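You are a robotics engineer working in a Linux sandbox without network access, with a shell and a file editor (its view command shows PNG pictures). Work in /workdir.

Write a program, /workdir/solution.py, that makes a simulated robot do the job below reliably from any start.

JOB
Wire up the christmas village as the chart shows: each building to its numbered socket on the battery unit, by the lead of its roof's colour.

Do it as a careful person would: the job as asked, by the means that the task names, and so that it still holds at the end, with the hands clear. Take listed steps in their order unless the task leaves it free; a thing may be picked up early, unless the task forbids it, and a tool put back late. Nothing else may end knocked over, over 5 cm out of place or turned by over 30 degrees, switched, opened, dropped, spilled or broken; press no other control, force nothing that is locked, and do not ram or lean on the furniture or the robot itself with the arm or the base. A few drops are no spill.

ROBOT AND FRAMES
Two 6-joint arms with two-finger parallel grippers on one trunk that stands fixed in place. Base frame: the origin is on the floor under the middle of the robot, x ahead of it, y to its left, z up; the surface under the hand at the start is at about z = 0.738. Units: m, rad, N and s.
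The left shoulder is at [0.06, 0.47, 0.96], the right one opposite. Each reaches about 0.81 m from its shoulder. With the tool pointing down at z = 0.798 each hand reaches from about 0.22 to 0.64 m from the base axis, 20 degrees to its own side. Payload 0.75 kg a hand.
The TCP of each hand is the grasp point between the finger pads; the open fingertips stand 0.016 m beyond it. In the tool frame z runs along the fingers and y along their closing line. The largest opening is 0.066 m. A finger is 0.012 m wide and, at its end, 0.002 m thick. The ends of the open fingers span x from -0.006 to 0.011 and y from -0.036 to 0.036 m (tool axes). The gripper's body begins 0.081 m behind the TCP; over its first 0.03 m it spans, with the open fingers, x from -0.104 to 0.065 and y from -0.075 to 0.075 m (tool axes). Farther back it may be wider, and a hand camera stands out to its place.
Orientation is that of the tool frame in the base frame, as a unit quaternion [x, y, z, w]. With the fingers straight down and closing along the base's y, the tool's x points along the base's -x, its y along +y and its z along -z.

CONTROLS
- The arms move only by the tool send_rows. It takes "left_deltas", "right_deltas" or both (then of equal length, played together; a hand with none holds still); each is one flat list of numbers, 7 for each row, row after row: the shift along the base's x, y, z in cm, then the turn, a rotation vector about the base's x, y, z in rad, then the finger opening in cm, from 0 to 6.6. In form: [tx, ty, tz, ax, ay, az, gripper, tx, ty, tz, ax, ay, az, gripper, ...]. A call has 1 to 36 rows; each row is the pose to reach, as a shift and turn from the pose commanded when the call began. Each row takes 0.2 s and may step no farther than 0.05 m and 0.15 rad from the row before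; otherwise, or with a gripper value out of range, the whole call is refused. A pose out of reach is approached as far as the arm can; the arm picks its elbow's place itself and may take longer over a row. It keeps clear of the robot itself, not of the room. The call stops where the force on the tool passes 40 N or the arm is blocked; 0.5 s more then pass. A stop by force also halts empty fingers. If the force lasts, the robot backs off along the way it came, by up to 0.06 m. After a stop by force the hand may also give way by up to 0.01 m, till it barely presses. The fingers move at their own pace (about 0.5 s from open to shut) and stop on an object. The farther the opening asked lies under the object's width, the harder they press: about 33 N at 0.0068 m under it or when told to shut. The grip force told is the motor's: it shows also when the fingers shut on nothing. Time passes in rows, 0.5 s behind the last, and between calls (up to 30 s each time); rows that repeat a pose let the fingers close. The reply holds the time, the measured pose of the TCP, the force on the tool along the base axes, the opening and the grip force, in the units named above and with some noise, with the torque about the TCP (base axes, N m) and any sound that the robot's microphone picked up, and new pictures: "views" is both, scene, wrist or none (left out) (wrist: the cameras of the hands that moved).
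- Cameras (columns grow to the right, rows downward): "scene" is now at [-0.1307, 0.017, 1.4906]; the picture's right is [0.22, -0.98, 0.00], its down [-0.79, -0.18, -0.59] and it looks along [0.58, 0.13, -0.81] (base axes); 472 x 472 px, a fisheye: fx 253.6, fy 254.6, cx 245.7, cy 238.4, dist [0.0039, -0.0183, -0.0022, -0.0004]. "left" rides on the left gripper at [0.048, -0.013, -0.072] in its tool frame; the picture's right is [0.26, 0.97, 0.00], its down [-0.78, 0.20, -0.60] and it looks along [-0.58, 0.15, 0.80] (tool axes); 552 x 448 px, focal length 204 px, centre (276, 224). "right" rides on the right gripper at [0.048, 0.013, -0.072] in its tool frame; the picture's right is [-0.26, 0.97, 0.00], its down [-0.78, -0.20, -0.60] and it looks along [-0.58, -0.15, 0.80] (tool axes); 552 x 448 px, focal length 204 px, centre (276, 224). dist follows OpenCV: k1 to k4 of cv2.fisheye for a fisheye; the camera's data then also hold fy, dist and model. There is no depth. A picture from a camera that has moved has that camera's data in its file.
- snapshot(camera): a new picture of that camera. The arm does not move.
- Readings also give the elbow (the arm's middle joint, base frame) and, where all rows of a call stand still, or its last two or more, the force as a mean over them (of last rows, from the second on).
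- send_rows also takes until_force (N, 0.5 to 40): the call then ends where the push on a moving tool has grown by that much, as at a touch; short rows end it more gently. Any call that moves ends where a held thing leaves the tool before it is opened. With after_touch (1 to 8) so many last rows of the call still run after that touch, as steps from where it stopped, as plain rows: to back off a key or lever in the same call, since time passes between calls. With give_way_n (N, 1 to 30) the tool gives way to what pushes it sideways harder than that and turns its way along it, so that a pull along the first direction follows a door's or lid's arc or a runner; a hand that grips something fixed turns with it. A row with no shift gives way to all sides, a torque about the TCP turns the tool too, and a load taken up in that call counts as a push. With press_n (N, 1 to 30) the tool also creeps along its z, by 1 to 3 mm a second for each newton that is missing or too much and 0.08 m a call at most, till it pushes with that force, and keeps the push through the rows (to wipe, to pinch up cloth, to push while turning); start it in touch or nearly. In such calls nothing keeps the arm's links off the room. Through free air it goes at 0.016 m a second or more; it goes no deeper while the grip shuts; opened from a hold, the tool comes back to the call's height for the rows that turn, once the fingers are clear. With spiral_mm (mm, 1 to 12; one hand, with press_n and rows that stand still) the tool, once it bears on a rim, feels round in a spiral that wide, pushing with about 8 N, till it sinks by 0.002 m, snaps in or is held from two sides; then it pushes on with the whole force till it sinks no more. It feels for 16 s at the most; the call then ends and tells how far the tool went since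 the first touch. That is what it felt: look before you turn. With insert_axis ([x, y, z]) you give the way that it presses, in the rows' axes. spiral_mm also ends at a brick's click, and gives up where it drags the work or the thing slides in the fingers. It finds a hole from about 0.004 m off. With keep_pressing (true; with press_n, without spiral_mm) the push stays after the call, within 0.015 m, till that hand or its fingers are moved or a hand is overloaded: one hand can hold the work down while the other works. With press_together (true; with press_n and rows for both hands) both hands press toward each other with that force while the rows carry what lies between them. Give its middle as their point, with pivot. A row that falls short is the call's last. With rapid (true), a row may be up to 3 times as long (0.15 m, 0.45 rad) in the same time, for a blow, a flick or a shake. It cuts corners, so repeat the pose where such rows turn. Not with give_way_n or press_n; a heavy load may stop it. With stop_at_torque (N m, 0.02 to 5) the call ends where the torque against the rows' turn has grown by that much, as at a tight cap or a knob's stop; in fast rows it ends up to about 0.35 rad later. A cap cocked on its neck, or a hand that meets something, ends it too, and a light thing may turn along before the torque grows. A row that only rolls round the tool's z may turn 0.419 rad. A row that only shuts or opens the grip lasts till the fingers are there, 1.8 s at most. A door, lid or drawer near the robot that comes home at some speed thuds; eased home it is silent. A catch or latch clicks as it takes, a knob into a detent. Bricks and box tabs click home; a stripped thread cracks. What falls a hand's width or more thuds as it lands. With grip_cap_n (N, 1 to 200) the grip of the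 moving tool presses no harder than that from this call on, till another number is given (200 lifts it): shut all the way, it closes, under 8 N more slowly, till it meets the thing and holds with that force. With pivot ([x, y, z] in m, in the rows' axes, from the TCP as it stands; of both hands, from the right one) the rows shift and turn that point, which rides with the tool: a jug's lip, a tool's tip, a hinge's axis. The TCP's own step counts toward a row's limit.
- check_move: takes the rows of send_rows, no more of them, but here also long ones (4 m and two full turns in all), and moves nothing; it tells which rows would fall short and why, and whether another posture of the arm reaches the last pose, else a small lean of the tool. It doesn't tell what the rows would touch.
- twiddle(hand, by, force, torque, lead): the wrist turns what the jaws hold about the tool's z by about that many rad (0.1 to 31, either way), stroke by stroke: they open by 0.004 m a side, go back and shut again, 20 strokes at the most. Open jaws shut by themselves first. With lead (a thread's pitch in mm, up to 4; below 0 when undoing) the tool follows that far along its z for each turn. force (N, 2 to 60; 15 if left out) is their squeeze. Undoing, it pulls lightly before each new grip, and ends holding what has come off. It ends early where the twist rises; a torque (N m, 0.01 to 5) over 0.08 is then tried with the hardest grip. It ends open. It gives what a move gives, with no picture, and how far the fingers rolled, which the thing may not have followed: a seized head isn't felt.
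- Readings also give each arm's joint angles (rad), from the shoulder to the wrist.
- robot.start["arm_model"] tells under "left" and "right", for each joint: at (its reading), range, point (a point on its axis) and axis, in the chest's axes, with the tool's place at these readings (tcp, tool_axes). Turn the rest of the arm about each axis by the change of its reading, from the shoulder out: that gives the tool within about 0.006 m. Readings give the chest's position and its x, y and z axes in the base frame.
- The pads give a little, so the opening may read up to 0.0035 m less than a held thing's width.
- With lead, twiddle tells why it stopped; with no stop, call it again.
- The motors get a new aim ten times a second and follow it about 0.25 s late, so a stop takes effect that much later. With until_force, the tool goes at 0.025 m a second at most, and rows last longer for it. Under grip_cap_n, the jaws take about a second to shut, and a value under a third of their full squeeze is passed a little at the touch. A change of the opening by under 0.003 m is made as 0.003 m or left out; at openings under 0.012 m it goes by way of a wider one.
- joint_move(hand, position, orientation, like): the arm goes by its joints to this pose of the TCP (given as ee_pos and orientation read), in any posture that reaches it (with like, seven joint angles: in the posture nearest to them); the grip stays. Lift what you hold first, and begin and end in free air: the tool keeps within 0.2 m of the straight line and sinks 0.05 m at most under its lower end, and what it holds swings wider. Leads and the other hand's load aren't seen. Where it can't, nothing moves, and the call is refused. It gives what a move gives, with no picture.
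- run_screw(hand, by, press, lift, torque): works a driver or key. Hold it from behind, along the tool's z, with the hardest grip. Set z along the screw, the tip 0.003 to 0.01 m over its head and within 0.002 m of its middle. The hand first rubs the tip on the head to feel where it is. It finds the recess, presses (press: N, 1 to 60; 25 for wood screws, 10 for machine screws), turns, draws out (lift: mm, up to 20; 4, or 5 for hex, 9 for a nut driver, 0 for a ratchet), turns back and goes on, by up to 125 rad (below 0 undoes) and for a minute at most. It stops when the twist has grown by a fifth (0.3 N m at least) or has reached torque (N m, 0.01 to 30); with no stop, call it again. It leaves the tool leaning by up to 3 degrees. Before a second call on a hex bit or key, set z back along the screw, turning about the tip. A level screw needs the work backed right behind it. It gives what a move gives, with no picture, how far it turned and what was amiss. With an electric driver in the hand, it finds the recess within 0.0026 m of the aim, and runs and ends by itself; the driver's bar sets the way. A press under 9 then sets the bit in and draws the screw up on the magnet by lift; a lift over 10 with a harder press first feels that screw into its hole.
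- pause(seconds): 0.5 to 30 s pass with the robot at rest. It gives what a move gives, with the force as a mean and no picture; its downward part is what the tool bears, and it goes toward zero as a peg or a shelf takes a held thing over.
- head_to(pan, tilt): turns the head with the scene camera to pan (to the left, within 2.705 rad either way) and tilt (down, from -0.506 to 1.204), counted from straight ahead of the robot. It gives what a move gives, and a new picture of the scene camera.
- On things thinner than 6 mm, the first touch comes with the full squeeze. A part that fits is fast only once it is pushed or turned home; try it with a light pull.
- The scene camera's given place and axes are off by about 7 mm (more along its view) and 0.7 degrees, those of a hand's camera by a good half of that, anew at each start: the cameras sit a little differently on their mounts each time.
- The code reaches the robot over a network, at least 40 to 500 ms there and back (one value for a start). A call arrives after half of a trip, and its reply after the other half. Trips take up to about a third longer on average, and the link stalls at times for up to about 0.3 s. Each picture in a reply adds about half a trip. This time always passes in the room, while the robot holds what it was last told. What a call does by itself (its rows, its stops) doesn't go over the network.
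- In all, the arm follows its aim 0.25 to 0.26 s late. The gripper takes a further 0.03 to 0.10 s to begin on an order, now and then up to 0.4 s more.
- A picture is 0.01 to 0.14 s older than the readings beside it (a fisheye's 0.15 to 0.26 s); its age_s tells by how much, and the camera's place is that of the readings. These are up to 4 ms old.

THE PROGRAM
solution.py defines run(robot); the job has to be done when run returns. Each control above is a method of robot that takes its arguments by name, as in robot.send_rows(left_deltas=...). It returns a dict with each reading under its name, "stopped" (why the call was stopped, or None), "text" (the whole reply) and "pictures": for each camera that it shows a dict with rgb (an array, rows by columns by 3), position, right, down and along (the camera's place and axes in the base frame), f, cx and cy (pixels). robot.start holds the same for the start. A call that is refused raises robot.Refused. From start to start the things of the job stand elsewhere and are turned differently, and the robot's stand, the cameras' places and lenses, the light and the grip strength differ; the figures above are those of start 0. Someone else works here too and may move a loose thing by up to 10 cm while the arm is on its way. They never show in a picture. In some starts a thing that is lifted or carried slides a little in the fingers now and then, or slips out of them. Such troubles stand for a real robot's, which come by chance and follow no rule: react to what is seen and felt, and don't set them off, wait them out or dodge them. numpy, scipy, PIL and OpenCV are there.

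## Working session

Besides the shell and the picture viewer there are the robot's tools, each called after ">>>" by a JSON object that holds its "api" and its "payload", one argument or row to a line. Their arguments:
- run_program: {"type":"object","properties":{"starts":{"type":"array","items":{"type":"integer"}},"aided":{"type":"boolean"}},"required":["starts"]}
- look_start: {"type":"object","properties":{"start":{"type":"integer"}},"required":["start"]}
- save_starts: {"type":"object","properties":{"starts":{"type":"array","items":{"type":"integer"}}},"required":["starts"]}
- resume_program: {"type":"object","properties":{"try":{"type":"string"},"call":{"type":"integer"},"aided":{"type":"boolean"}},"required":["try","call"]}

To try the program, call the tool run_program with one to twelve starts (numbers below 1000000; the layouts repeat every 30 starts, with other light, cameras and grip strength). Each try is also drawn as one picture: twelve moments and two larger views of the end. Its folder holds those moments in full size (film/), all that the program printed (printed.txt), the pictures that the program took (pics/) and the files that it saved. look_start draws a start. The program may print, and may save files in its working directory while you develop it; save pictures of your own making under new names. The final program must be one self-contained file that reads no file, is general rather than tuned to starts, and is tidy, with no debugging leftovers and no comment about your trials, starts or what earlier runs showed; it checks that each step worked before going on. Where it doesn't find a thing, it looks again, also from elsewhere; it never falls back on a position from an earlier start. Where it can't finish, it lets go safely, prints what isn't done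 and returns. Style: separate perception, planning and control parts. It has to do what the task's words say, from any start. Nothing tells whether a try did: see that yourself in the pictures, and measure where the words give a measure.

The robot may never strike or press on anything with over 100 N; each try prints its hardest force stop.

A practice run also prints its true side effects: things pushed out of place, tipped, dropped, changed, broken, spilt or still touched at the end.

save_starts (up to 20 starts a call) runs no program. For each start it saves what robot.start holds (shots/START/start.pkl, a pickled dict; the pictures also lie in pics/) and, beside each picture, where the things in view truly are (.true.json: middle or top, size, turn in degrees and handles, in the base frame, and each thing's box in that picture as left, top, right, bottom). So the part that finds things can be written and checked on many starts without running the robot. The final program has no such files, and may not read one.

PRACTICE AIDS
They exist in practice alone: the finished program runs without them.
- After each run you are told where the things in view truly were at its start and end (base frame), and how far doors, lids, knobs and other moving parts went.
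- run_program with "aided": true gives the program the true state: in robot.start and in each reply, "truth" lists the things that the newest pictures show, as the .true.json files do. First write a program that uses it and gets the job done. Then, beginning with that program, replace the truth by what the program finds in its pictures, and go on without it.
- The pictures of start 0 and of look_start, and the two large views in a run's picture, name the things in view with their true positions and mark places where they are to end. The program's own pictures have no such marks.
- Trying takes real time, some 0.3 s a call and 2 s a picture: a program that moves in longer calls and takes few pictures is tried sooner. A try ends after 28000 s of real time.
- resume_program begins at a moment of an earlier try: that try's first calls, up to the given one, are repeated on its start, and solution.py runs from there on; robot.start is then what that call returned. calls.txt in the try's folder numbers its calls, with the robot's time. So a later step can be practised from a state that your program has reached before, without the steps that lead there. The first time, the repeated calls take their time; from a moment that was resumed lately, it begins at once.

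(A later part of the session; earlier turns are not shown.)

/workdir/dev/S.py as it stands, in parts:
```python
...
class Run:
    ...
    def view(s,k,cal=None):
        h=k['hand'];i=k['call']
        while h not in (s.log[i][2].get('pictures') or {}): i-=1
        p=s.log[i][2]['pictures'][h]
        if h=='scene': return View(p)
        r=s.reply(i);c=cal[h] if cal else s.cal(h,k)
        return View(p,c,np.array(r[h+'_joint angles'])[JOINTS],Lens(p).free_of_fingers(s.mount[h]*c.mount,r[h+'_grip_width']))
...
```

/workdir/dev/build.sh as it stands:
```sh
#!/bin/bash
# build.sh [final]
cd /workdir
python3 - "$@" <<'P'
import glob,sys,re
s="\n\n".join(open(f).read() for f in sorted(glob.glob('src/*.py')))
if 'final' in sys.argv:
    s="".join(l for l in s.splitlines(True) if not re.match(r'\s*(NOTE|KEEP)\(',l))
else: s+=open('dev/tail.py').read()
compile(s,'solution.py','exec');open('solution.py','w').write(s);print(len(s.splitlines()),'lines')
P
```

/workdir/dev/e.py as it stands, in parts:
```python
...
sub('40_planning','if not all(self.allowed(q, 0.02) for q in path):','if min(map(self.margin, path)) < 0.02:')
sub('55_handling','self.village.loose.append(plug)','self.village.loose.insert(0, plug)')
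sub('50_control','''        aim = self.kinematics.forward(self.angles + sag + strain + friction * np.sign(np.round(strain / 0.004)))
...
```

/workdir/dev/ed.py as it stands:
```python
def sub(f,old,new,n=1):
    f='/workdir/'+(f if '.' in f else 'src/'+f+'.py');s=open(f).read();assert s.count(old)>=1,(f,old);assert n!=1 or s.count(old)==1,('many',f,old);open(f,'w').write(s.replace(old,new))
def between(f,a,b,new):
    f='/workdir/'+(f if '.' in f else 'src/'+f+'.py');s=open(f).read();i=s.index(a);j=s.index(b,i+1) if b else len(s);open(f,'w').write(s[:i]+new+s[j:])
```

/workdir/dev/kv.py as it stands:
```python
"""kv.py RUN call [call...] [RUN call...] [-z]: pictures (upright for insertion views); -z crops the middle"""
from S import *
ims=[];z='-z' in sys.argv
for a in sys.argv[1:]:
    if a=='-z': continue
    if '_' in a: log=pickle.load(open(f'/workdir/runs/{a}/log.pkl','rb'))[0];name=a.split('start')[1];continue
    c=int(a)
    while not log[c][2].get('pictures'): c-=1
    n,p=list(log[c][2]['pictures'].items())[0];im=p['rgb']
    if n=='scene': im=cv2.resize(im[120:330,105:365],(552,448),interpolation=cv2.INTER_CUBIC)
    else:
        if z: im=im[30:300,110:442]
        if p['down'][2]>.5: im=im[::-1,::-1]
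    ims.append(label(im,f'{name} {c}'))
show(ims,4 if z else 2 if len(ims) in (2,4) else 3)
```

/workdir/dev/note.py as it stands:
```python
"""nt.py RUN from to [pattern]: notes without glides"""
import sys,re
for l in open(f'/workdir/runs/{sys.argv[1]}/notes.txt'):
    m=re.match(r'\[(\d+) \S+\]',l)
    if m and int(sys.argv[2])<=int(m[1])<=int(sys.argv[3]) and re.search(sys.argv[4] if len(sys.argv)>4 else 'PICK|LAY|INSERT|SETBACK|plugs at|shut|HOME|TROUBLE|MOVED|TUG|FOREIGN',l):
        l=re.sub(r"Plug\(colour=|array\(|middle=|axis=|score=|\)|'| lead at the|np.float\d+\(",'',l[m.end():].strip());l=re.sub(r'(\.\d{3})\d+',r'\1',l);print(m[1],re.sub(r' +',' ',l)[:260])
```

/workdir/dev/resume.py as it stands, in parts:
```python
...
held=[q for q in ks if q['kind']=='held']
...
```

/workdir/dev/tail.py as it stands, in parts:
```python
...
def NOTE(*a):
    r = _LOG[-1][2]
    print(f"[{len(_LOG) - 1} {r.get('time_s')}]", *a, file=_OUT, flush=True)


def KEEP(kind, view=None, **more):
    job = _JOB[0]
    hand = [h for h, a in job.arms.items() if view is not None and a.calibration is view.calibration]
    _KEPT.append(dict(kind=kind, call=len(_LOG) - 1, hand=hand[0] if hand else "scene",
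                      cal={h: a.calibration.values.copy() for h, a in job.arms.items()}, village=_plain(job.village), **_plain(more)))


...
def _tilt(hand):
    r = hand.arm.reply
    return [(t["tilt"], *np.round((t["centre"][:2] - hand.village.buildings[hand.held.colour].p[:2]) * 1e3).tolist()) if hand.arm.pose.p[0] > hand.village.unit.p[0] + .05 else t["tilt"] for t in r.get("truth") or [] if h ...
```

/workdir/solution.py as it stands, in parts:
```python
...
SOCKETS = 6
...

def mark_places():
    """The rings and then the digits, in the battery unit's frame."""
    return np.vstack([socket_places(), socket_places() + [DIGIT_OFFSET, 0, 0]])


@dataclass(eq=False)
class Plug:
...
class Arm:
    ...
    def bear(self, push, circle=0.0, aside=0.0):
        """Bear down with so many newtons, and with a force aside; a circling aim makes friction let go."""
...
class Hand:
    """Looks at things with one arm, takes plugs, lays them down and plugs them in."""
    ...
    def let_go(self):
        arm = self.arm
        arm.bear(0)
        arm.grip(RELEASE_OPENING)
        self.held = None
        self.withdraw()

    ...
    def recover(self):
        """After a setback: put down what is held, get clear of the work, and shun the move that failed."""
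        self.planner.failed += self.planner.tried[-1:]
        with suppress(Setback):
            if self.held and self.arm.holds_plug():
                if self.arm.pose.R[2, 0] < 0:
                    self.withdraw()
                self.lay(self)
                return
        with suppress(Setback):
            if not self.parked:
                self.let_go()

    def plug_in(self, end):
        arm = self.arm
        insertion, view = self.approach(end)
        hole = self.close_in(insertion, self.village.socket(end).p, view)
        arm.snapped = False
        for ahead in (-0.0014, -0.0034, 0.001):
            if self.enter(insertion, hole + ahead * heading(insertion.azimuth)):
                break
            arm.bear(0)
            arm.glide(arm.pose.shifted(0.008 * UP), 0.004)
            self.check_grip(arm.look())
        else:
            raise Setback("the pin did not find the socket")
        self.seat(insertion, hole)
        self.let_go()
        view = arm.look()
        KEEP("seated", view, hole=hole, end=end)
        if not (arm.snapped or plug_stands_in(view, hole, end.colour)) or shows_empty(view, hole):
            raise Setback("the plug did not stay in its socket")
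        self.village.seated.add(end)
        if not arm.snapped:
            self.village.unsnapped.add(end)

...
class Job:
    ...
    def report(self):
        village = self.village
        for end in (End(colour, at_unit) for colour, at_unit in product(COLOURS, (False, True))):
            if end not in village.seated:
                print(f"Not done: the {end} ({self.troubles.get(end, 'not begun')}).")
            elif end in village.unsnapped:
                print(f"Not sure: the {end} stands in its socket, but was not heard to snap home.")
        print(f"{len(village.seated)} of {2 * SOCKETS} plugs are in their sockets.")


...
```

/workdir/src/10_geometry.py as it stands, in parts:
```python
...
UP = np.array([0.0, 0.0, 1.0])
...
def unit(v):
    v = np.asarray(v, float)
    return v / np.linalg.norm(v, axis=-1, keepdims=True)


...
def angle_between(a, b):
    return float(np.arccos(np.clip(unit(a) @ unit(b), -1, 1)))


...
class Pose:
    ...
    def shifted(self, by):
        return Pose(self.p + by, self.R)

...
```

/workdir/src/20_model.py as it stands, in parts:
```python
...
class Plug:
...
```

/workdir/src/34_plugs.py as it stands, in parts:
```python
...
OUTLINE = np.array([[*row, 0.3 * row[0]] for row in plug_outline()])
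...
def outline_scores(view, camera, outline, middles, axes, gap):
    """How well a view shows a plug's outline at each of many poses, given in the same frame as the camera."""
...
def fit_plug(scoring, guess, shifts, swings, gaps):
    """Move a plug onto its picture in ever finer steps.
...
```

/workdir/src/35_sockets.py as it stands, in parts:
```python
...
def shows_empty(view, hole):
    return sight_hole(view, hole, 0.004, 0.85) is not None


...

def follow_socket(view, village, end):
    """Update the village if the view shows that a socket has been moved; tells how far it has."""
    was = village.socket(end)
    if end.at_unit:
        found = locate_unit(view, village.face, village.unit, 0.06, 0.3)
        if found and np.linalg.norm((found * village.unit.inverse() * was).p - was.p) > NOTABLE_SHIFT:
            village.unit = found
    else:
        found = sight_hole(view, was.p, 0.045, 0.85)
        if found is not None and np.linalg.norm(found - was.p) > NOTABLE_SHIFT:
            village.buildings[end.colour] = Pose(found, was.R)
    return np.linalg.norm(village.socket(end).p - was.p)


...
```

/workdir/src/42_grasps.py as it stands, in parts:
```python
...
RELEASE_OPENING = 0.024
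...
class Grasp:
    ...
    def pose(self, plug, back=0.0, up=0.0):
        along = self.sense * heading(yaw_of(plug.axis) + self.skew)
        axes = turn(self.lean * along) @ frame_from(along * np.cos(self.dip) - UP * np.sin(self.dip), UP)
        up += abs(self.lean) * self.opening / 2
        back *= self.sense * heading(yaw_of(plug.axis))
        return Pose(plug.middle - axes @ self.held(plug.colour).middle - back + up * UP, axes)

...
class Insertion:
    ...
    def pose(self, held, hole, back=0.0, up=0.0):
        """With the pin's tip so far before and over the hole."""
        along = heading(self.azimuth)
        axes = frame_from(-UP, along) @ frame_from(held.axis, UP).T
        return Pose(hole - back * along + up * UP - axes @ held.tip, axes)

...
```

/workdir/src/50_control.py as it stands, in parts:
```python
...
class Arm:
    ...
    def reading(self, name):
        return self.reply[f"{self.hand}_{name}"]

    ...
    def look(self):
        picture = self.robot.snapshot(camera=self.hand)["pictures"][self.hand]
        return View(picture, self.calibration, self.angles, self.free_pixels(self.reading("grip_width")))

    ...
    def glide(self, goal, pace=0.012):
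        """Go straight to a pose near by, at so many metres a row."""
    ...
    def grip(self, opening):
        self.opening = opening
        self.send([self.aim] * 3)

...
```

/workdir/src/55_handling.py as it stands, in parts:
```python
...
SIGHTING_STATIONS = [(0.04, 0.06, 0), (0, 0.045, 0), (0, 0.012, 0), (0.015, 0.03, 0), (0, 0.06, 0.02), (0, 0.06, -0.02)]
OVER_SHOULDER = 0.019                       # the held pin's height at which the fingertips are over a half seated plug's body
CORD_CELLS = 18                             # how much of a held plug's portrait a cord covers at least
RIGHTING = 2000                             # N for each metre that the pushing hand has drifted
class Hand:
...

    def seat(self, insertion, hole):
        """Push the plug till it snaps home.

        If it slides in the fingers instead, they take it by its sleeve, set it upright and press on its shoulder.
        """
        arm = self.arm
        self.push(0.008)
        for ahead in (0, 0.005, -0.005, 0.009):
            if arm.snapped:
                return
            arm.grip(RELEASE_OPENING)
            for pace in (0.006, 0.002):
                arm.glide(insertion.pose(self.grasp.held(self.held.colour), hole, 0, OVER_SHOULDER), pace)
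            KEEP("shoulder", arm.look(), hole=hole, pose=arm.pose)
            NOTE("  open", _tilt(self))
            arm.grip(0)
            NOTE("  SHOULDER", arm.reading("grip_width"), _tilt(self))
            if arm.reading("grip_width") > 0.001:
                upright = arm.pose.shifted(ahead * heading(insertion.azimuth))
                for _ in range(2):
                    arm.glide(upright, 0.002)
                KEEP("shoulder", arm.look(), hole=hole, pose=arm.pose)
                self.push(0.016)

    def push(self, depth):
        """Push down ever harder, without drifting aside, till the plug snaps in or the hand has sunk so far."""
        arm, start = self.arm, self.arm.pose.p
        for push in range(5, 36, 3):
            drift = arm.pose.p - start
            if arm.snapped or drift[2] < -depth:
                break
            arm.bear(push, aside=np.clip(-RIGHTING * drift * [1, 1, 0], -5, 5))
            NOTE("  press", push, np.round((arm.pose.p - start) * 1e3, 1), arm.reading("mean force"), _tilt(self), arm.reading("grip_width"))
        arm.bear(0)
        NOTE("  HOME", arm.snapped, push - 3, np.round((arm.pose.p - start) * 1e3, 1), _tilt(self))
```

```bash
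cd /workdir/dev; cut -c1-120 ../runs/035_start79/notes.txt | grep -v "press \(8\|20\|26\|32\)" | head -70
```

```text
[2 565.5]   glide [-0.3 -0.2 -5.1] [-0.1  1.  -0.3] [0.3, -0.1, 1.16] 
[3 566.9]   glide [ 0.1 -1.  -2.2] [-0.8  0.3 -0.1] [0.17, -0.01, 0.93] 
[4 568.0]   glide [ 0.8 -0.3 -1.4] [-0.  -0.3 -0.5] [-1.84, -1.14, 1.27] 
[5 569.4]   glide [ 0.   0.3 -2.5] [-0.3  0.2 -0.5] [-0.29, 0.14, 0.97] 
[6 570.8]   glide [ 0.3 -0.2 -1.5] [-1.  -0.1 -0.8] [0.43, 0.68, 2.13] 
[7 572.2]   glide [ 1.   0.1 -1.2] [-0.5  0.3  0.7] [-5.8, -2.13, 4.91] 
[8 575.4]   ENTER True 4 -3.3 [-1.8 -0.5 -4.8] [(13, -6.0, 1.0)]
[9 576.6]   press 5 [-0. -0. -0.] [0.29, 0.7, 8.73] [(14, -6.0, 1.0)] 0.0104
[11 578.9]   press 11 [-0.  -0.2 -0.2] [-0.77, 0.23, 14.74] [(14, -6.0, 1.0)] 0.0104
[12 580.1]   press 14 [ 0.1 -0.1 -0.9] [-0.13, 0.44, 16.37] [(14, -6.0, 1.0)] 0.0104
[13 581.3]   press 17 [ 0.2 -0.  -1. ] [1.08, 0.42, 19.38] [(14, -6.0, 1.0)] 0.0104
[15 583.6]   press 23 [-0.1 -0.4 -1.2] [3.21, 0.36, 22.96] [(15, -6.0, 1.0)] 0.0104
[17 586.0]   press 29 [-0.4 -0.2 -3.6] [1.38, -0.28, 27.13] [(17, -7.0, 1.0)] 0.0104
[19 588.4]   press 35 [-1.5 -0.3 -9.9] [2.68, 1.65, 29.67] [(17, -7.0, 1.0)] 0.0105
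[20 589.8]   HOME False 32 [-2.1 -0.  -9.8] [(17, -7.0, 1.0)]
[22 593.3]   glide [ 4.5 -1.3 33.4] [-1.5  0.5 -3. ] [0.09, 0.24, -2.45] 
[23 594.7]   glide [ 1.5 -0.5  3. ] [-0.1  0.3 -0.5] [-0.64, -0.11, -2.34] 
[24 None]   open [(10, -5.0, 0.0)]
[25 596.2]   SHOULDER 0.0041 [(10, -5.0, 1.0)]
[26 597.4]   glide [0. 0. 0.] [ 0.  -0.1  0. ] [0.23, -0.2, 0.1] 
[27 598.5]   glide [-0.   0.1 -0. ] [ 0.  -0.1  0. ] [0.49, -0.42, -0.45] 
[29 599.9]   press 5 [ 0.1 -0.2 -0. ] [0.03, 0.43, 7.14] [(10, -5.0, 1.0)] 0.0041
[31 602.2]   press 11 [-1.   1.  -0.6] [-0.83, 0.0, 15.45] [(12, -5.0, 1.0)] 0.0039
[32 603.4]   press 14 [-0.9  1.2 -0.7] [-1.95, 1.83, 16.98] [(12, -5.0, 1.0)] 0.0039
[33 604.6]   press 17 [-1.1 -0.2 -1.5] [-2.86, 1.19, 20.14] [(13, -6.0, 1.0)] 0.0039
[35 607.0]   press 23 [-1.4  0.2 -2. ] [-0.97, 0.29, 24.93] [(14, -6.0, 1.0)] 0.0037
[37 609.3]   press 29 [-1.1  0.1 -2.2] [0.28, 0.07, 28.16] [(14, -6.0, 1.0)] 0.0037
[39 611.8]   press 35 [ 0.3 -0.3 -4.4] [4.24, 1.24, 30.3] [(14, -6.0, 1.0)] 0.0037
[40 613.1]   HOME False 32 [ 0.   0.1 -4.2] [(14, -6.0, 1.0)]
[42 615.7]   glide [0.2 0.1 4.5] [-1.8  0.7 -0.8] [0.3, 0.73, -2.75] 
[43 617.1]   glide [ 1.8 -0.7  0.8] [-0.8  2.2  0.3] [-1.97, -1.16, 0.5] 
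[44 None]   open [(12, -5.0, 0.0)]
[45 618.6]   SHOULDER 0.0034 [(11, -5.0, 1.0)]
[46 620.2]   glide [ 4.9 -1.1  0. ] [-0.6  2.6  1.3] [-2.9, -0.96, 2.47] 
[47 621.5]   glide [ 0.6 -2.6 -1.3] [-0.5  2.7  1.3] [-1.66, -1.23, 3.58] 
[49 622.9]   press 5 [ 0.2 -0.2 -0. ] [0.1, 0.7, 8.21] [(8, -3.0, 2.0)] 0.0007
[51 625.2]   press 11 [-0.1  0.3 -0.3] [0.47, 0.74, 15.48] [(9, -3.0, 2.0)] 0.0007
[52 626.4]   press 14 [ 0.4  0.8 -0.6] [-0.57, 1.05, 17.76] [(9, -3.0, 2.0)] 0.0007
[53 627.6]   press 17 [ 0.4  0.8 -0.7] [-0.06, 1.54, 20.48] [(9, -3.0, 2.0)] 0.0007
[55 629.9]   press 23 [ 0.5  1.  -0.8] [1.15, 2.35, 24.54] [(10, -3.0, 2.0)] 0.0007
[57 632.3]   press 29 [ 0.6  0.9 -0.9] [0.63, 0.53, 29.37] [(10, -3.0, 2.0)] 0.0007
[59 634.7]   press 35 [ 0.5  0.8 -1.2] [1.17, 1.79, 37.25] [(10, -3.0, 2.0)] 0.0007
[60 636.0]   HOME False 32 [ 0.7 -0.1 -0.7] [(7, -3.0, 2.0)]
[62 638.6]   glide [-4.8 -3.2 -1.4] [ 0.3  0.2 -1. ] [1.68, 1.56, -2.12] 
[63 639.8]   glide [-0.3 -0.2  1. ] [-0.  -0.3 -0.3] [2.32, 1.97, -1.99] 
[64 None]   open [(3, -2.0, 0.0)]
[65 641.3]   SHOULDER 0.0049 [(3, -3.0, -1.0)]
[66 642.9]   glide [-4.9  1.1  0. ] [ 1.8 -2.4  0.1] [4.83, 1.97, 0.35] 
[67 644.3]   glide [-1.8  2.4 -0.1] [ 0.3 -2.4 -0. ] [4.46, 1.34, 0.15] 
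[69 645.6]   press 5 [ 0.1 -0.1 -0.1] [2.66, 0.41, 4.64] [(4, -7.0, -2.0)] 0.0051
[71 647.9]   press 11 [ 0.1  0.  -0.2] [0.92, 0.24, 14.22] [(4, -7.0, -2.0)] 0.0049
[72 649.1]   press 14 [ 0.3  0.1 -0.3] [1.4, 1.58, 17.27] [(4, -7.0, -2.0)] 0.0049
[73 650.3]   press 17 [ 0.3  0.5 -0.6] [1.29, 0.69, 19.99] [(4, -7.0, -2.0)] 0.0049
[75 652.6]   press 23 [-0.2  0.1 -1.7] [1.71, 1.03, 22.59] [(5, -7.0, -2.0)] 0.0051
[77 655.0]   press 29 [-0.5  0.9 -2.2] [1.74, 0.4, 28.65] [(6, -7.0, -1.0)] 0.0051
[79 657.4]   press 35 [-0.3 -0.  -3.2] [4.84, 2.3, 30.66] [(6, -7.0, -2.0)] 0.0053
[80 658.8]   HOME False 32 [-0.1  0.8 -3.4] [(5, -7.0, -2.0)]
[82 661.5]   glide [5.4 2.  3.9] [-1.6 -0.9 -1.3] [-2.16, -1.53, 1.04] 
[83 662.9]   glide [1.6 0.9 1.3] [-0.1  0.8 -0.1] [-2.07, -1.32, 1.38] 
[84 None]   open [(4, -7.0, -2.0)]
[85 664.4]   SHOULDER 0.0009 [(3, -6.0, -1.0)]
[88 668.4]   glide [ 5.8 -1.4 12. ] [-2.8  1.4 -4.7] [-0.37, 0.44, -2.83] 
[89 669.7]   glide [ 8.6 -2.7 12.7] [-3.7  2.2 -5.4] [-0.83, 1.21, -5.17] 
[90 671.7]   glide [ 3.7 -2.2 50.4] [-3.2  1.3 -4. ] [-0.45, 0.55, -5.16] 
[91 673.9]   glide [-32.8   7.1  54. ] [ 2.  -0.4  2. ] [2.31, 1.59, -0.54] 
[91 673.9] real 298 cpu 1
```

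```bash
cd /workdir/dev; python3 - <<'E'
import pickle,numpy as np
L=pickle.load(open('../runs/035_start79/log.pkl','rb'))[0];last=None
for i,(n,k,r) in enumerate(L):
    s=[(t['name'][-4:],[round(x*1e3) for x in t['centre']],t.get('tilt')) for t in r.get('truth') or [] if t['name'] in('orange plug','model inn') and t['centre'][0]>.45]
    if s!=last: print(i,*[f'{a} {b} {c}' for a,b,c in s],end=' | ');last=s
E
python3 kv.py -z 035_start79 1 24 44 48 64 68 84 032_start79 424
```

```text
0 | 1 plug [491, -242, 799] 13 | 2 plug [491, -241, 793] 13 | 3 plug [490, -242, 791] 13 | 4 plug [491, -243, 789] 13 | 5 plug [491, -242, 786] 13 | 6 plug [490, -242, 784] 13 | 7 plug [490, -242, 783] 13 | 8 plug [489, -242, 782] 13 | 9 plug [489, -242, 782] 14 | 12 plug [489, -242, 781] 14 | 15 plug [489, -242, 781] 15 | 16 plug [489, -242, 780] 15 | 17 plug [488, -242, 780] 17 | 21 plug [489, -242, 780] 15 | 22 plug [490, -243, 781] 10 | 25 plug [490, -242, 781] 10 | 31 plug [490, -242, 781] 12 | 33 plug [489, -242, 780] 13 | 34 plug [489, -242, 780] 14 | 41 plug [489, -242, 780] 13 | 42 plug [490, -243, 780] 12 | 45 plug [490, -242, 780] 11 | 46 plug [492, -241, 780] 8 | 51 plug [492, -241, 780] 9 | 55 plug [492, -241, 780] 10 | 60 plug [492, -241, 780] 7 | 61 plug [493, -243, 780] 3 | 65 plug [492, -244, 780] 3 | 66 plug [490, -245, 780] 3 | 67 plug [488, -245, 780] 4 | 73 plug [488, -245, 779] 4 | 75 plug [488, -245, 778] 5 | 77 plug [488, -244, 778] 6 | 78 plug [488, -245, 778] 6 | 80 plug [488, -245, 778] 5 | 81 plug [488, -245, 778] 4 | 85 plug [489, -244, 778] 3 | 88 plug [489, -244, 778] 2 | 89 plug [491, -246, 781] 2 | 90 plug [498, -249, 798] 11 | 91 plug [487, -249, 778] 3 | 
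```

View /workdir/dev/v/a.png

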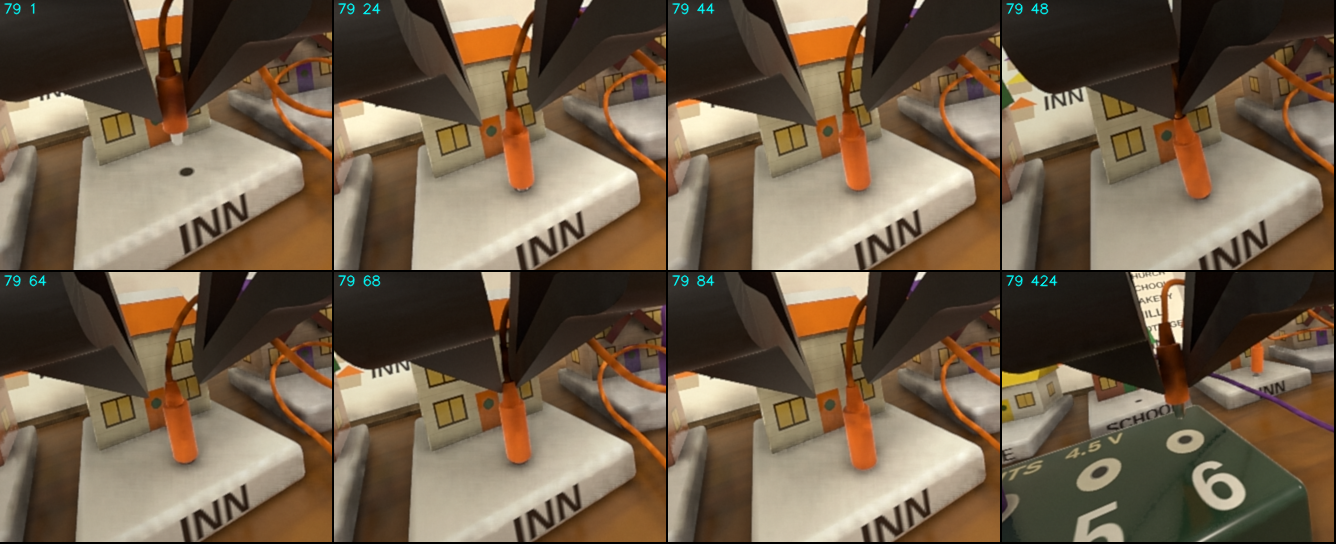

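```bash
cd /workdir/dev; python3 - <<'E'
from ed import *
between('55_handling','    def seat(self','    def push(self','''    def seat(self, insertion, hole):
        """Push the plug till it snaps home.

        If it slides in the fingers instead, they take it by its sleeve, set it upright and press on its shoulder.
        """
        arm = self.arm
        self.push(0.008)
        for _ in range(5):
            if arm.snapped:
                return
            self.held = self.grasp.held(self.held.colour)
            plug = self.look_over(insertion, hole)
            if plug is None:
                return
            sleeve = plug.middle - SLEEVE_AT * plug.axis
            for pace in (0.006, 0.002, 0.002):
                arm.glide(insertion.pose(self.held, sleeve, 0, -PINCH_DEPTH), pace)
            arm.grip(0)
            NOTE("  SHOULDER", arm.reading("grip_width"), _tilt(self))
            if angle_between(plug.axis, -UP) > 0.07:
                upright = arm.pose.shifted((plug.tip - sleeve) * [0.9, 0.9, 0])
                for _ in range(2):
                    arm.glide(upright, 0.002)
                NOTE("  righted", arm.reading("grip_width"), _tilt(self))
            if arm.reading("grip_width") > 0.003:
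                self.push(0.016)

    def look_over(self, insertion, hole):
        """Let go of a plug that stands in a socket, and look at it on the way up; gives it as it leans, or None."""
        arm, views = self.arm, []
        arm.grip(RELEASE_OPENING)
        for up in (0.005, 0.022, 0.04):
            arm.glide(insertion.pose(self.held, hole, 0, up), 0.006)
            views.append(arm.look())
            KEEP("over", views[-1], hole=hole, colour=self.held.colour)
        plug = standing_plug(views, hole, self.held.colour)
        NOTE("  STANDS", np.round((plug.middle - hole) * 1e3, 1), np.round(np.degrees(plug.axis[:2]), 1), round(plug.score, 2), _tilt(self))
        return None if plug.score < 0.2 or shows_empty(views[-1], hole) else plug

''')
between('55_handling','OVER_SHOULDER =','CORD_CELLS','''SLEEVE_AT = 0.018                           # from a plug's middle
PINCH_DEPTH = 0.0185                        # so far below a sleeve a held pin would end when the fingertips pinch it
''')
sub('35_sockets','def follow_socket','''def standing_plug(views, hole, colour):
    """A plug that stands in a socket, as it leans, from several views."""
    def scoring(middles, axes, gap):
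        return np.mean([outline_scores(view, view.camera, OUTLINE, middles, axes, gap) for view in views], 0)

    axes = unit([[x, y, -1] for x, y in product((-0.15, 0, 0.15), repeat=2)])
    return max((fit_plug(scoring, Plug(colour, hole - 0.018 * axis, axis), 0.005 * np.eye(3), 0.12 * np.eye(3)[:2],
                         np.linspace(0.002, 0.0007, 6)) for axis in axes), key=lambda plug: plug.score)


def follow_socket''')
sub('dev/tail.py','(t["centre"][:2] - hand.village.buildings[hand.held.colour].p[:2])','(t["centre"] - hand.village.buildings[hand.held.colour].p)')
E
python3 resume.py 032_start79 337 "
h=busy;a=h.arm;ins=Insertion(np.radians(-13));hole=np.array([.4957,-.2432,.7647])
a.look()
h.enter(ins,hole-.0014*heading(ins.azimuth))
h.seat(ins,hole);h.let_go()
print(a.snapped)"
```

```text
2277 lines
```

>>> {"api": "resume_program", "payload": {
  "try": "032_start79",
  "call": 337,
  "aided": true
}}

```text
start 79: the program ran to its end; ended at 626 s after 48 calls; force stops 0; side effects: none; picture: runs/036_start79/film.png
truly, at the start (base frame, m): red lead middle [0.276, 0.247, 0.746]; red plug middle [0.267, 0.089, 0.75], turned -177.0 degrees; red plug middle [0.305, 0.091, 0.75], turned -176.0 degrees; blue lead middle [0.337, 0.319, 0.746]; blue plug middle [0.34, 0.175, 0.75], turned -171.0 degrees; blue plug middle [0.378, 0.181, 0.75], turned -171.0 degrees; yellow lead middle [0.45, 0.281, 0.746]; yellow plug middle [0.43, 0.138, 0.75], turned 179.0 degrees; yellow plug middle [0.466, 0.138, 0.75], turned 179.0 degrees; green lead middle [0.32, -0.275, 0.747]; green plug middle [0.249, -0.15, 0.75], turned 23.0 degrees; green plug middle [0.284, -0.135, 0.75], turned 23.0 degrees; orange lead middle [0.382, -0.362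, 0.749]; orange plug middle [0.314, -0.222, 0.75], turned 22.0 degrees; orange plug middle [0.353, -0.236, 0.75], turned 19.0 degrees; purple lead middle [0.396, -0.399, 0.748]
truly, at the end (base frame, m): red lead middle [0.276, 0.247, 0.746]; blue lead middle [0.337, 0.319, 0.746]; blue plug middle [0.34, 0.175, 0.75], turned -171.0 degrees; blue plug middle [0.378, 0.181, 0.75], turned -171.0 degrees; yellow lead middle [0.45, 0.281, 0.746]; yellow plug middle [0.43, 0.138, 0.75], turned 179.0 degrees; yellow plug middle [0.466, 0.138, 0.75], turned 179.0 degrees; green lead middle [0.346, -0.246, 0.747]; orange lead middle [0.471, -0.3, 0.78]; orange plug middle [0.497, -0.246, 0.777], turned 50.0 degrees; purple lead middle [0.432, -0.238, 0.789]; purple plug middle [0.493, -0.374, 0.776], turned 63.0 degrees; model inn middle [0.537, -0.246, 0.805], turned -91.0 degrees; model school middle [0.557, -0.114, 0.8], turned -84.0 degrees; model mill middle [0.531, -0.387, 0.809], turned -109.0 degrees; battery unit middle [0.391, -0.029, 0.763], turned -88.0 degrees
True
```

```bash
cd /workdir/dev; cut -c1-120 ../runs/036_start79/notes.txt | grep -v "press \(8\|11\|17\|20\|26\|32\)" | sed -n '7,70p'
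```

```text
[8 573.4]   glide [ 0.3 -0.6 -0.7] [-0.2  0.7 -0.1] [-0.13, 0.77, 1.18] 
[9 574.7]   glide [ 0.2 -0.7 -1.9] [-0.1  0.4  1.2] [-4.57, -1.13, 4.62] 
[10 577.9]   ENTER True 4 -2.7 [-1.8 -0.6 -4.9] [(13, -6.0, 1.0, 17.0)]
[11 579.1]   press 5 [ 0.1 -0.1 -0.1] [-0.72, -0.09, 8.25] [(13, -6.0, 1.0, 17.0)] 0.0104
[14 582.6]   press 14 [ 0.1 -0.2 -0.5] [2.27, 1.25, 16.11] [(14, -6.0, 1.0, 16.0)] 0.0104
[17 586.2]   press 23 [-0.  -0.1 -1.5] [1.78, -0.27, 24.19] [(15, -6.0, 1.0, 16.0)] 0.0104
[19 588.5]   press 29 [-0.2 -0.2 -3.5] [2.28, 0.12, 27.01] [(17, -7.0, 1.0, 15.0)] 0.0104
[21 590.9]   press 35 [-1.6 -0.3 -9.9] [4.79, 1.92, 29.34] [(16, -7.0, 1.0, 15.0)] 0.0105
[22 592.3]   HOME False 32 [-1.9  0.4 -9.6] [(16, -7.0, 1.0, 15.0)]
[24 595.5]   glide [ 4.6 -1.7 19.7] [-0.9  0.2 -0.7] [-0.22, 0.01, -2.1] 
[26 597.2]   glide [ 0.9 -0.2 17.7] [-1.1  0.1 -2.8] [1.92, 1.82, -2.59] 
[28 599.1]   glide [ 1.1 -0.1 20.8] [-1.4  0.4 -1.8] [-0.53, 0.01, -2.88] 
[29 None]   STANDS [-1.9 -0.3 16.1] [6.7 1.7] 0.61 []
[30 601.4]   glide [ -2.6  -1.2 -22.8] [-0.5 -0.7 -0.7] [0.34, 0.29, 1.02] 
[31 602.6]   glide [0.5 0.7 0.7] [-0.7  0.3 -1. ] [1.76, 1.11, -1.86] 
[32 603.7]   glide [ 0.7 -0.3  1. ] [-0.5 -0.1 -0.6] [-0.18, -0.11, -1.44] 
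[33 605.1]   SHOULDER 0.0061 [(7, -4.0, -1.0, 16.0)]
[34 606.7]   glide [4.3 1.1 0. ] [-1.1  0.5  0.4] [-3.69, -2.23, 2.68] 
[35 607.9]   glide [ 1.1 -0.5 -0.4] [-0.8  0.4  0.4] [-3.36, -2.3, 3.66] 
[35 607.9]   righted 0.0061 [(3, -2.0, 0.0, 16.0)]
[36 609.1]   press 5 [ 0.2 -0.2  0. ] [-0.79, 0.39, 7.51] [(3, -2.0, 0.0, 16.0)] 0.0061
[39 612.6]   press 14 [ 0.   0.2 -0.8] [-0.26, 0.86, 17.3] [(4, -2.0, 1.0, 15.0)] 0.0061
[42 616.2]   HOME True 20 [-1.2 -0.2 -4.2] [(4, -3.0, 0.0, 12.0)]
[45 620.2]   glide [ 5.9 -1.3 12. ] [-1.7  0.4 -3. ] [-1.02, 0.4, -2.08] 
[46 621.5]   glide [ 7.6 -1.7 11. ] [-2.   1.3 -2.9] [-0.55, 0.57, -4.08] 
[47 623.3]   glide [ 2.  -1.3 47.9] [-3.2  1.6 -3.7] [-0.46, 0.47, -5.15] 
[48 625.5]   glide [-32.9   6.6  53.7] [-1.1  0.7  0.2] [2.16, 1.85, -1.16] 
[48 625.5] real 187 cpu 1
```

```bash
cd /workdir/dev; python3 - <<'E'
from ed import *
sub('55_handling','''        self.seat(insertion, hole)
        self.let_go()''','''        with suppress(Setback):
            self.seat(insertion, hole)
        self.let_go()''')
sub('60_job','''f"Not sure: the {end} stands in its socket, but was not heard to snap home."''','''f"Not done: the {end} (the plug stands in its socket, but has not snapped home)."''')
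sub('60_job','''{len(village.seated)} of {2 * SOCKETS} plugs are in their sockets.''','''{len(village.seated - village.unsnapped)} of {2 * SOCKETS} plugs are home in their sockets.''')
between('20_model','def mark_places','@dataclass(eq=False)','')
E
./build.sh; cat >> ../solution.py <<'E'
_push=Hand.push
def _p(self,depth):
    if depth<.01: self.arm.bear(7);self.arm.bear(0)
    else: _push(self,depth)
Hand.push=_p
E
```

```text
2273 lines
```

>>> {"api": "run_program", "payload": {
  "starts": [77,84,79],
  "aided": true
}}

```text
start 77: the program ran to its end; ended at 1438 s after 943 calls; force stops 1, the hardest at 50 N; side effects: village mill tipped; picture: runs/037_start77/film.png
truly, at the start (base frame, m): red lead middle [0.283, 0.269, 0.733]; red plug middle [0.26, 0.112, 0.737], turned 178.0 degrees; red plug middle [0.298, 0.111, 0.737], turned 178.0 degrees; blue lead middle [0.368, 0.165, 0.733]; blue plug middle [0.315, 0.029, 0.737], turned -170.0 degrees; blue plug middle [0.353, 0.035, 0.737], turned -170.0 degrees; yellow lead middle [0.53, 0.251, 0.733]; yellow plug middle [0.485, 0.114, 0.737], turned 169.0 degrees; yellow plug middle [0.521, 0.107, 0.737], turned 169.0 degrees; green lead middle [0.302, -0.266, 0.733]; green plug middle [0.304, -0.121, 0.737], turned -8.0 degrees; green plug middle [0.341, -0.127, 0.737], turned -7.0 degrees; orange lead middle [0.32, -0.433, 0.734]; orange plug middle [0.364, -0.293, 0.737], turned -28.0 degrees; orange plug middle [0.402, -0.316, 0.737], turned -27.0 degrees; purple lead middle [0.304, -0.355, 0.734]
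truly, at the end (base frame, m): red lead middle [0.54, 0.153, 0.789]; red plug middle [0.435, -0.036, 0.781], turned 88.0 degrees; red plug middle [0.645, 0.278, 0.763], turned 32.0 degrees; blue lead middle [0.525, 0.142, 0.782]; blue plug middle [0.436, 0.044, 0.781], turned 83.0 degrees; blue plug middle [0.573, 0.118, 0.763], turned 90.0 degrees; yellow lead middle [0.516, -0.022, 0.784]; yellow plug middle [0.433, -0.116, 0.781], turned -2.0 degrees; yellow plug middle [0.543, -0.001, 0.763], turned 24.0 degrees; green lead middle [0.472, -0.114, 0.803]; green plug middle [0.435, 0.004, 0.782], turned 107.0 degrees; green plug middle [0.532, -0.139, 0.764], turned 92.0 degrees; orange lead middle [0.467, -0.287, 0.779]; orange plug middle [0.432, -0.156, 0.781], turned -60.0 degrees; purple lead middle [0.506, -0.266, 0.799]; purple plug middle [0.434, -0.076, 0.781], turned 142.0 degrees
12 of 12 plugs are home in their sockets.

start 84: the program ran to its end; ended at 1919 s after 1135 calls; force stops 0; side effects: none; picture: runs/037_start84/film.png
truly, at the start (base frame, m): red lead middle [0.426, 0.205, 0.751]; red plug middle [0.329, 0.078, 0.753], turned 150.0 degrees; red plug middle [0.362, 0.061, 0.754], turned 147.0 degrees; blue lead middle [0.387, 0.192, 0.749]; blue plug middle [0.404, 0.049, 0.753], turned -165.0 degrees; blue plug middle [0.442, 0.058, 0.753], turned -166.0 degrees; yellow lead middle [0.532, 0.236, 0.749]; yellow plug middle [0.492, 0.098, 0.753], turned 171.0 degrees; yellow plug middle [0.529, 0.092, 0.753], turned 171.0 degrees; green lead middle [0.334, -0.326, 0.749]; green plug middle [0.264, -0.201, 0.753], turned 24.0 degrees; green plug middle [0.298, -0.187, 0.753], turned 24.0 degrees; orange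 lead middle [0.358, -0.449, 0.75]; orange plug middle [0.362, -0.3, 0.753], turned -9.0 degrees; orange plug middle [0.403, -0.317, 0.753], turned -3.0 degrees; purple lead middle [0.485, -0.473, 0.749]
truly, at the end (base frame, m): red lead middle [0.533, 0.063, 0.803]; red plug middle [0.447, -0.113, 0.797], turned 8.0 degrees; red plug middle [0.613, 0.229, 0.779], turned 100.0 degrees; blue lead middle [0.504, 0.091, 0.794]; blue plug middle [0.436, -0.033, 0.798], turned 78.0 degrees; blue plug middle [0.596, 0.082, 0.779], turned 90.0 degrees; yellow lead middle [0.536, -0.089, 0.803]; yellow plug middle [0.456, -0.192, 0.797], turned 20.0 degrees; yellow plug middle [0.598, -0.082, 0.779], turned 107.0 degrees; green lead middle [0.477, -0.212, 0.826]; green plug middle [0.44, -0.075, 0.803], turned 117.0 degrees; green plug middle [0.573, -0.227, 0.785], turned 43.0 degrees; orange lead middle [0.504, -0.368, 0.796]; orange plug middle [0.462, -0.232, 0.797], turned 93.0 degrees; purple lead middle [0.533, -0.358, 0.793]; purple plug middle [0.451, -0.153, 0.798], turned 88.0 degrees
Not done: the green lead at the building (the plug stands in its socket, but has not snapped home).
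Not done: the green lead at the battery unit (the plug stands in its socket, but has not snapped home).
10 of 12 plugs are home in their sockets.

start 79: the program ran to its end; ended at 1545 s after 1051 calls; force stops 1, the hardest at 42 N; side effects: none; picture: runs/037_start79/film.png
truly, at the start (base frame, m): red lead middle [0.276, 0.247, 0.746]; red plug middle [0.267, 0.089, 0.75], turned -177.0 degrees; red plug middle [0.305, 0.091, 0.75], turned -176.0 degrees; blue lead middle [0.337, 0.319, 0.746]; blue plug middle [0.34, 0.175, 0.75], turned -171.0 degrees; blue plug middle [0.378, 0.181, 0.75], turned -171.0 degrees; yellow lead middle [0.45, 0.281, 0.746]; yellow plug middle [0.43, 0.138, 0.75], turned 179.0 degrees; yellow plug middle [0.466, 0.138, 0.75], turned 179.0 degrees; green lead middle [0.32, -0.275, 0.747]; green plug middle [0.249, -0.15, 0.75], turned 23.0 degrees; green plug middle [0.284, -0.135, 0.75], turned 23.0 degrees; orange lead middle [0.382, -0.362, 0.749]; orange plug middle [0.314, -0.222, 0.75], turned 22.0 degrees; orange plug middle [0.353, -0.236, 0.75], turned 19.0 degrees; purple lead middle [0.396, -0.399, 0.748]
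truly, at the end (base frame, m): red lead middle [0.471, 0.197, 0.801]; red plug middle [0.39, -0.008, 0.794], turned 88.0 degrees; red plug middle [0.559, 0.334, 0.778], turned 105.0 degrees; blue lead middle [0.452, 0.198, 0.792]; blue plug middle [0.385, 0.071, 0.795], turned 75.0 degrees; blue plug middle [0.52, 0.18, 0.777], turned 87.0 degrees; yellow lead middle [0.471, 0.026, 0.798]; yellow plug middle [0.395, -0.089, 0.794], turned 29.0 degrees; yellow plug middle [0.53, 0.027, 0.776], turned 76.0 degrees; green lead middle [0.441, -0.098, 0.815]; green plug middle [0.388, 0.031, 0.795], turned 124.0 degrees; green plug middle [0.517, -0.118, 0.776], turned 100.0 degrees; orange lead middle [0.453, -0.26, 0.795]; orange plug middle [0.398, -0.129, 0.795], turned 110.0 degrees; purple lead middle [0.404, -0.241, 0.782]; purple plug middle [0.393, -0.049, 0.795], turned 119.0 degrees
Not done: the red lead at the building (the plug stands in its socket, but has not snapped home).
11 of 12 plugs are home in their sockets.
```

```bash
cd /workdir/dev; python3 seq.py 037; cat > stands.py <<'E'
import glob,re,sys
for f in sorted(glob.glob(f'/workdir/runs/{sys.argv[1]}_*/notes.txt')):
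    o=''
    for l in open(f):
        l=re.sub(r'\s+',' ',l);t=re.findall(r'\[\(?(\d*)[^\[]*$',l)
        if m:=re.search(r'STANDS \[.*?\] \[(.*?)\] (\S+)',l): o+=f' @{l.split()[0][1:]} est{sum(float(x)**2 for x in m[1].split())**.5:.0f}({m[2]})'
        if m:=re.search(r'SHOULDER (\S+)',l): o+=f' w{float(m[1])*1e3:.0f} t{t[0]}'
        if m:=re.search(r'righted (\S+)',l): o+=f' >w{float(m[1])*1e3:.0f} t{t[0]}'
        if (m:=re.search(r'HOME (\w)\w+ (\d+)',l)) and o: o+=f' {m[1]}{m[2]};'
    print(f.split('/')[3][9:],o)
E
python3 stands.py 037
```

```text
77  pB pUn ox@278B gBn oT! i oU gU yB yU bB? bU rB rU [] 0
79  pB pUn ox@269L@264 oB ox@358U gs@427L@422 gB gUnn yB yU bBnn bU rBT rU [] 0
84  pB pU? oB? os@333U gB? gx@516Un yL@633 yB? yL@742 yU? bBn bU rqB rU [] 0
77  @163 est10(0.71) w6 t2 >w5 t5 T23; @228 est11(0.72) w5 t1 >w5 t7 F32; @253 est3(0.75) w6 t3 T14; @313 est1(0.61) w5 t2 T17; @371 est10(0.67) w5 t0 >w5 t5 F32; @396 est8(0.62) w5 t4 >w5 t4 T14; @477 est0(0.67) w6 t1 T20; @536 est12(0.67) w6 t1 >w6 t6 T20; @599 est2(0.79) w6 t4 T17; @657 est2(0.78) w6 t3 T8; @726 est9(0.71) w6 t5 >w6 t2 T14; @787 est7(0.83) w6 t2 >w6 t1 T11; @845 est3(0.71) w6 t3 T20; @905 est3(0.76) w6 t1 T11;
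79  @159 est3(0.73) w5 t0 T17; @218 est12(0.74) w5 t1 >w5 t7 F32; @243 est3(0.75) w10 t3 T14; @331 est1(0.61) w6 t1 T20; @395 est5(0.7) w6 t3 >w5 t4 T26; @495 est10(0.68) w5 t3 >w5 t6 T20; @555 est8(0.67) w5 t3 >w5 t8 F32; @580 est11(0.65) w3 t5 >w3 t5 F32; @605 est8(0.64) w5 t5 >w5 t5 T17; @668 est1(0.71) w5 t1 T11; @723 est2(0.72) w4 t T11; @779 est7(0.7) w5 t5 >w5 t9 F32; @804 est4(0.7) w10 t6 >w10 t4 F32; @828 est1(0.7) w6 t2 T2; @879 est8(0.77) w6 t1 >w6 t4 T20; @943 est8(0.6) w5 t3 >w5 t6 @1009 est8(0.69) w5 t1 >w5 t4 T17;
84  @163 est3(0.64) w5 t1 T23; @238 est10(0.73) w5 t0 >w4 t5 T17; @309 est1(0.57) w6 t1 T11; @373 est6(0.69) w6 t1 >w6 t5 T17; @442 est14(0.69) w2 t2 >w2 t2 @455 est14(0.67) w2 t2 >w2 t7 @468 est5(0.63) w3 t6 >w3 t7 @481 est8(0.64) w2 t6 >w2 t7 @494 est13(0.64) w0 t8 >w0 t10 @550 est12(0.63) w3 t3 >w3 t11 F32; @575 est7(0.62) w3 t13 >w3 t10 @588 est10(0.63) w2 t9 >w1 t14 @601 est7(0.65) w4 t12 >w3 t8 @614 est9(0.63) w2 t7 >w1 t13 @717 est10(0.69) w6 t7 >w6 t4 T17; @823 est4(0.59) w6 t1 T20; @885 est7(0.69) w4 t1 >w4 t5 F32; @910 est0(0.7) w10 t2 T11; @966 est8(0.75) w4 t1 >w5 t4 T23; @1029 est2(0.69) w6 t1 T8; @1093 est4(0.35) w6 t1 T14;
```

```bash
cd /workdir/dev; python3 - <<'E'
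import pickle,numpy as np
L=pickle.load(open('../runs/037_start77/log.pkl','rb'))[0];last=None
for i,(n,k,r) in enumerate(L):
    s=[([round(x*1e3) for x in t['centre']],t.get('tilt'),t['yaw']) for t in r.get('truth') or [] if t['name'] in('model mill',)]
    if s and (not last or np.abs(np.subtract(s[0][0],last[0][0])).max()>2): print(i,s,end=' | ');last=s
E
python3 note.py 037_start77 260 470 'PICK|INSERT|raised|INSPECT|plugs at' | cut -c1-160; grep "^\[\(27\|28\|29\|3[34]\|4[0-5]\)[0-9] " ../runs/037_start77/notes.txt | grep " go " 
```

```text
80 [([584, -429, 796], 0, -91.0)] | 169 [([581, -431, 796], 0, -90.0)] | 182 [([598, -430, 815], 24, -90.0)] | 183 [([557, -432, 793], 91, -75.0)] | 291 [([567, -427, 793], 91, -81.0)] | 421 [([580, -427, 793], 91, -82.0)] | 274 plugs at [ 0.399 -0.316] [(orange, 0.92, (orange, 0.86]
274 PICK right orange, [ 0.413, -0.311, 0.735], [0.061, 0.998, 0. ], 0.0 [48. 0. 0.] 1.954
288 INSERT orange building [ 0.537 -0.300 0.747] -18 0.086
335 plugs at [ 0.338 -0.127] [(green, 1.0, (green, 0.97, (purple, 0.12, (orange, 0.64]
335 PICK right green, [ 0.339, -0.127, 0.735], [0.142, 0.989, 0. ], 0.0 [48. 0. 0.] 2.929
348 INSERT green building [ 0.532 -0.138 0.747] -9 1.450
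419 plugs at [ 0.392 -0.265] [(orange, 0.85]
419 PICK right orange, [ 0.397 , -0.260, 0.735], [-0.76 , 0.649, 0. ], 0.0 [ 48. -13. 0.] 3.496
421 raised the right arm did not arrive: stopped in row 14 (right hand: the force on the tool passed its limit at 50 N (the readings are from after the stop; th
432 plugs at [ 0.397 -0.260] [(orange, 0.08, (green, 0.07, (orange, 0.86]
441 INSPECT 3 [ 0.399 -0.261 0.735] orange, [ 0.399, -0.261, 0.735], [-0.751, 0.659, -0.007 ], 0.889
441 PICK right orange, [ 0.399, -0.261, 0.735], [-0.751, 0.659, 0. ], 0.0 [ 48. -26. 0.] 4.142
453 INSERT orange battery unit [ 0.431 -0.156 0.765] -13 0.043
[272 470.3]  go right 1 [ 32.   5. 113. -12.  61. 106.]
[277 480.8]  go right 2 [ -2.  27. 122.  61.  50.  43.]
[290 501.9]  go right 5 [ 38.  25. 115. -80.  38. 122.]
[333 556.7]  go right 1 [ 45.  19. 104.   4.  55. 112.]
[338 566.5]  go right 2 [ 34.  23. 130.  97.  30.  42.]
[417 674.8]  go right 1 [ 30.  25.  93.  -3.  73. 102.]
[428 694.8]  go right 1 [ -7. -22. 114.   0.  88.  -7.]
[430 699.0]  go right 1 [ 17.   7. 113.  17.  54.  17.]
[434 704.2]  go right 1 [ 25.   2. 121.   5.  42.  31.]
[437 709.0]  go right 1 [  7.  11. 116.  28.  56.  60.]
[440 713.1]  go right 2 [26. 30. 87.  1. 79. 96.]
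[444 720.8]  go right 3 [  8.  35. 103.  46.  64.  45.]
[455 738.0]  go right 4 [ 63.  26. 108. -63.  53. 120.]
```

```bash
cd /workdir/dev; grep "^\[1[5678][0-9] " ../runs/037_start77/notes.txt | cut -c1-130 | tail -28;  python3 kv.py 037_start77 144 148 159 161 163 184
```

```text
[152 290.1]   glide [ 0.4 -0.2 -1.6] [-0.3  0.6  1.2] [0.31, 0.48, 2.5] 
[154 296.5]   ENTER True 6.5 -0.8 [-1.3  0.1 -4.4] [(0, 2.0, 1.0, 21.0)]
[158 301.6]   glide [ 1.5  1.1 11.3] [-0.8  1.2 -1.8] [-0.5, 0.35, -2.1] 
[160 303.6]   glide [ 0.8 -1.2 18.8] [-0.7  0.4 -1.1] [1.93, 0.26, -2.48] 
[162 305.5]   glide [ 0.7 -0.4 19.1] [-1.1  0.5 -0.5] [-0.37, 0.16, -2.32] 
[163 None]   STANDS [ 4.   1.9 13.7] [-9.8 -3.3] 0.71 []
[164 308.0]   glide [  8.2   2.4 -26.6] [ 0.8 -1.3  0.8] [-1.67, -0.17, 1.48] 
[165 309.2]   glide [-0.8  1.3 -0.8] [-0.1  0.2 -0.4] [-0.06, -0.41, 0.36] 
[166 310.4]   glide [ 0.1 -0.2  0.4] [-0.5 -0.3 -0.6] [-0.45, -0.01, -1.85] 
[167 311.8]   SHOULDER 0.0055 [(2, 3.0, 1.0, 20.0)]
[168 313.6]   glide [-6.3 -2.1  0. ] [1.2 1.6 0.4] [5.13, 0.43, -0.15] 
[169 315.0]   glide [-1.2 -1.6 -0.4] [-0.1  1.   0.3] [4.06, 0.85, 0.28] 
[169 315.0]   righted 0.0052 [(5, -2.0, -1.0, 20.0)]
[170 316.2]   press 5 [ 0.1 -0.1 -0.2] [1.17, 0.45, 7.47] [(5, -2.0, -1.0, 20.0)] 0.0052
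[171 317.4]   press 8 [ 0.1 -0.2 -0.4] [1.86, -0.07, 10.86] [(5, -2.0, -1.0, 20.0)] 0.0052
[172 318.6]   press 11 [ 0.2 -0.2 -0.5] [1.89, -0.31, 13.4] [(5, -2.0, -1.0, 20.0)] 0.0052
[173 319.8]   press 14 [ 0.4 -0.4 -1.6] [3.22, -0.1, 14.11] [(5, -2.0, -1.0, 19.0)] 0.0052
[174 321.0]   press 17 [ 0.1 -0.  -2.2] [4.13, -0.26, 17.24] [(5, -2.0, -1.0, 18.0)] 0.0052
[175 322.2]   press 20 [ 0.2 -0.1 -2.7] [2.77, 0.96, 22.56] [(5, -2.0, -1.0, 17.0)] 0.0052
[176 323.4]   press 23 [ 0.3 -0.3 -3.8] [3.78, 0.58, 23.38] [(5, -2.0, -1.0, 16.0)] 0.0052
[177 324.8]   HOME True 23 [ 0.6 -0.  -3.4] [(4, -2.0, -1.0, 16.0)]
[180 328.8]   glide [ 5.1  3.1 12. ] [-1.8 -0.2 -2.9] [-0.95, -0.16, -3.46] 
[181 330.2]   glide [ 6.9  3.3 10.9] [-2.2 -0.4 -3.6] [-1.11, -0.44, -4.16] 
[182 332.1]   glide [ 2.2  0.4 48.6] [-3.1  0.9 -5.8] [1.47, -0.06, -6.69] 
[183 334.3]   glide [-28.6 -20.   55.8] [0.2 0.9 1.9] [2.08, -0.27, -1.04] 
[187 344.8]  go right 1 [  28.    9.  108.   13.   62. -149.]
[189 None]  plugs at [ 0.3912 -0.2243] [('green', 0.63), ('purple', 1.0), ('green', 0.43), ('orange', 0.91), ('orange', 0.93)]
[189 None] PICK right Plug(colour='purple', middle=array([ 0.3866, -0.2207,  0.7353]), axis=array([0.613 , 0.7901, 0.    ]), score
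```

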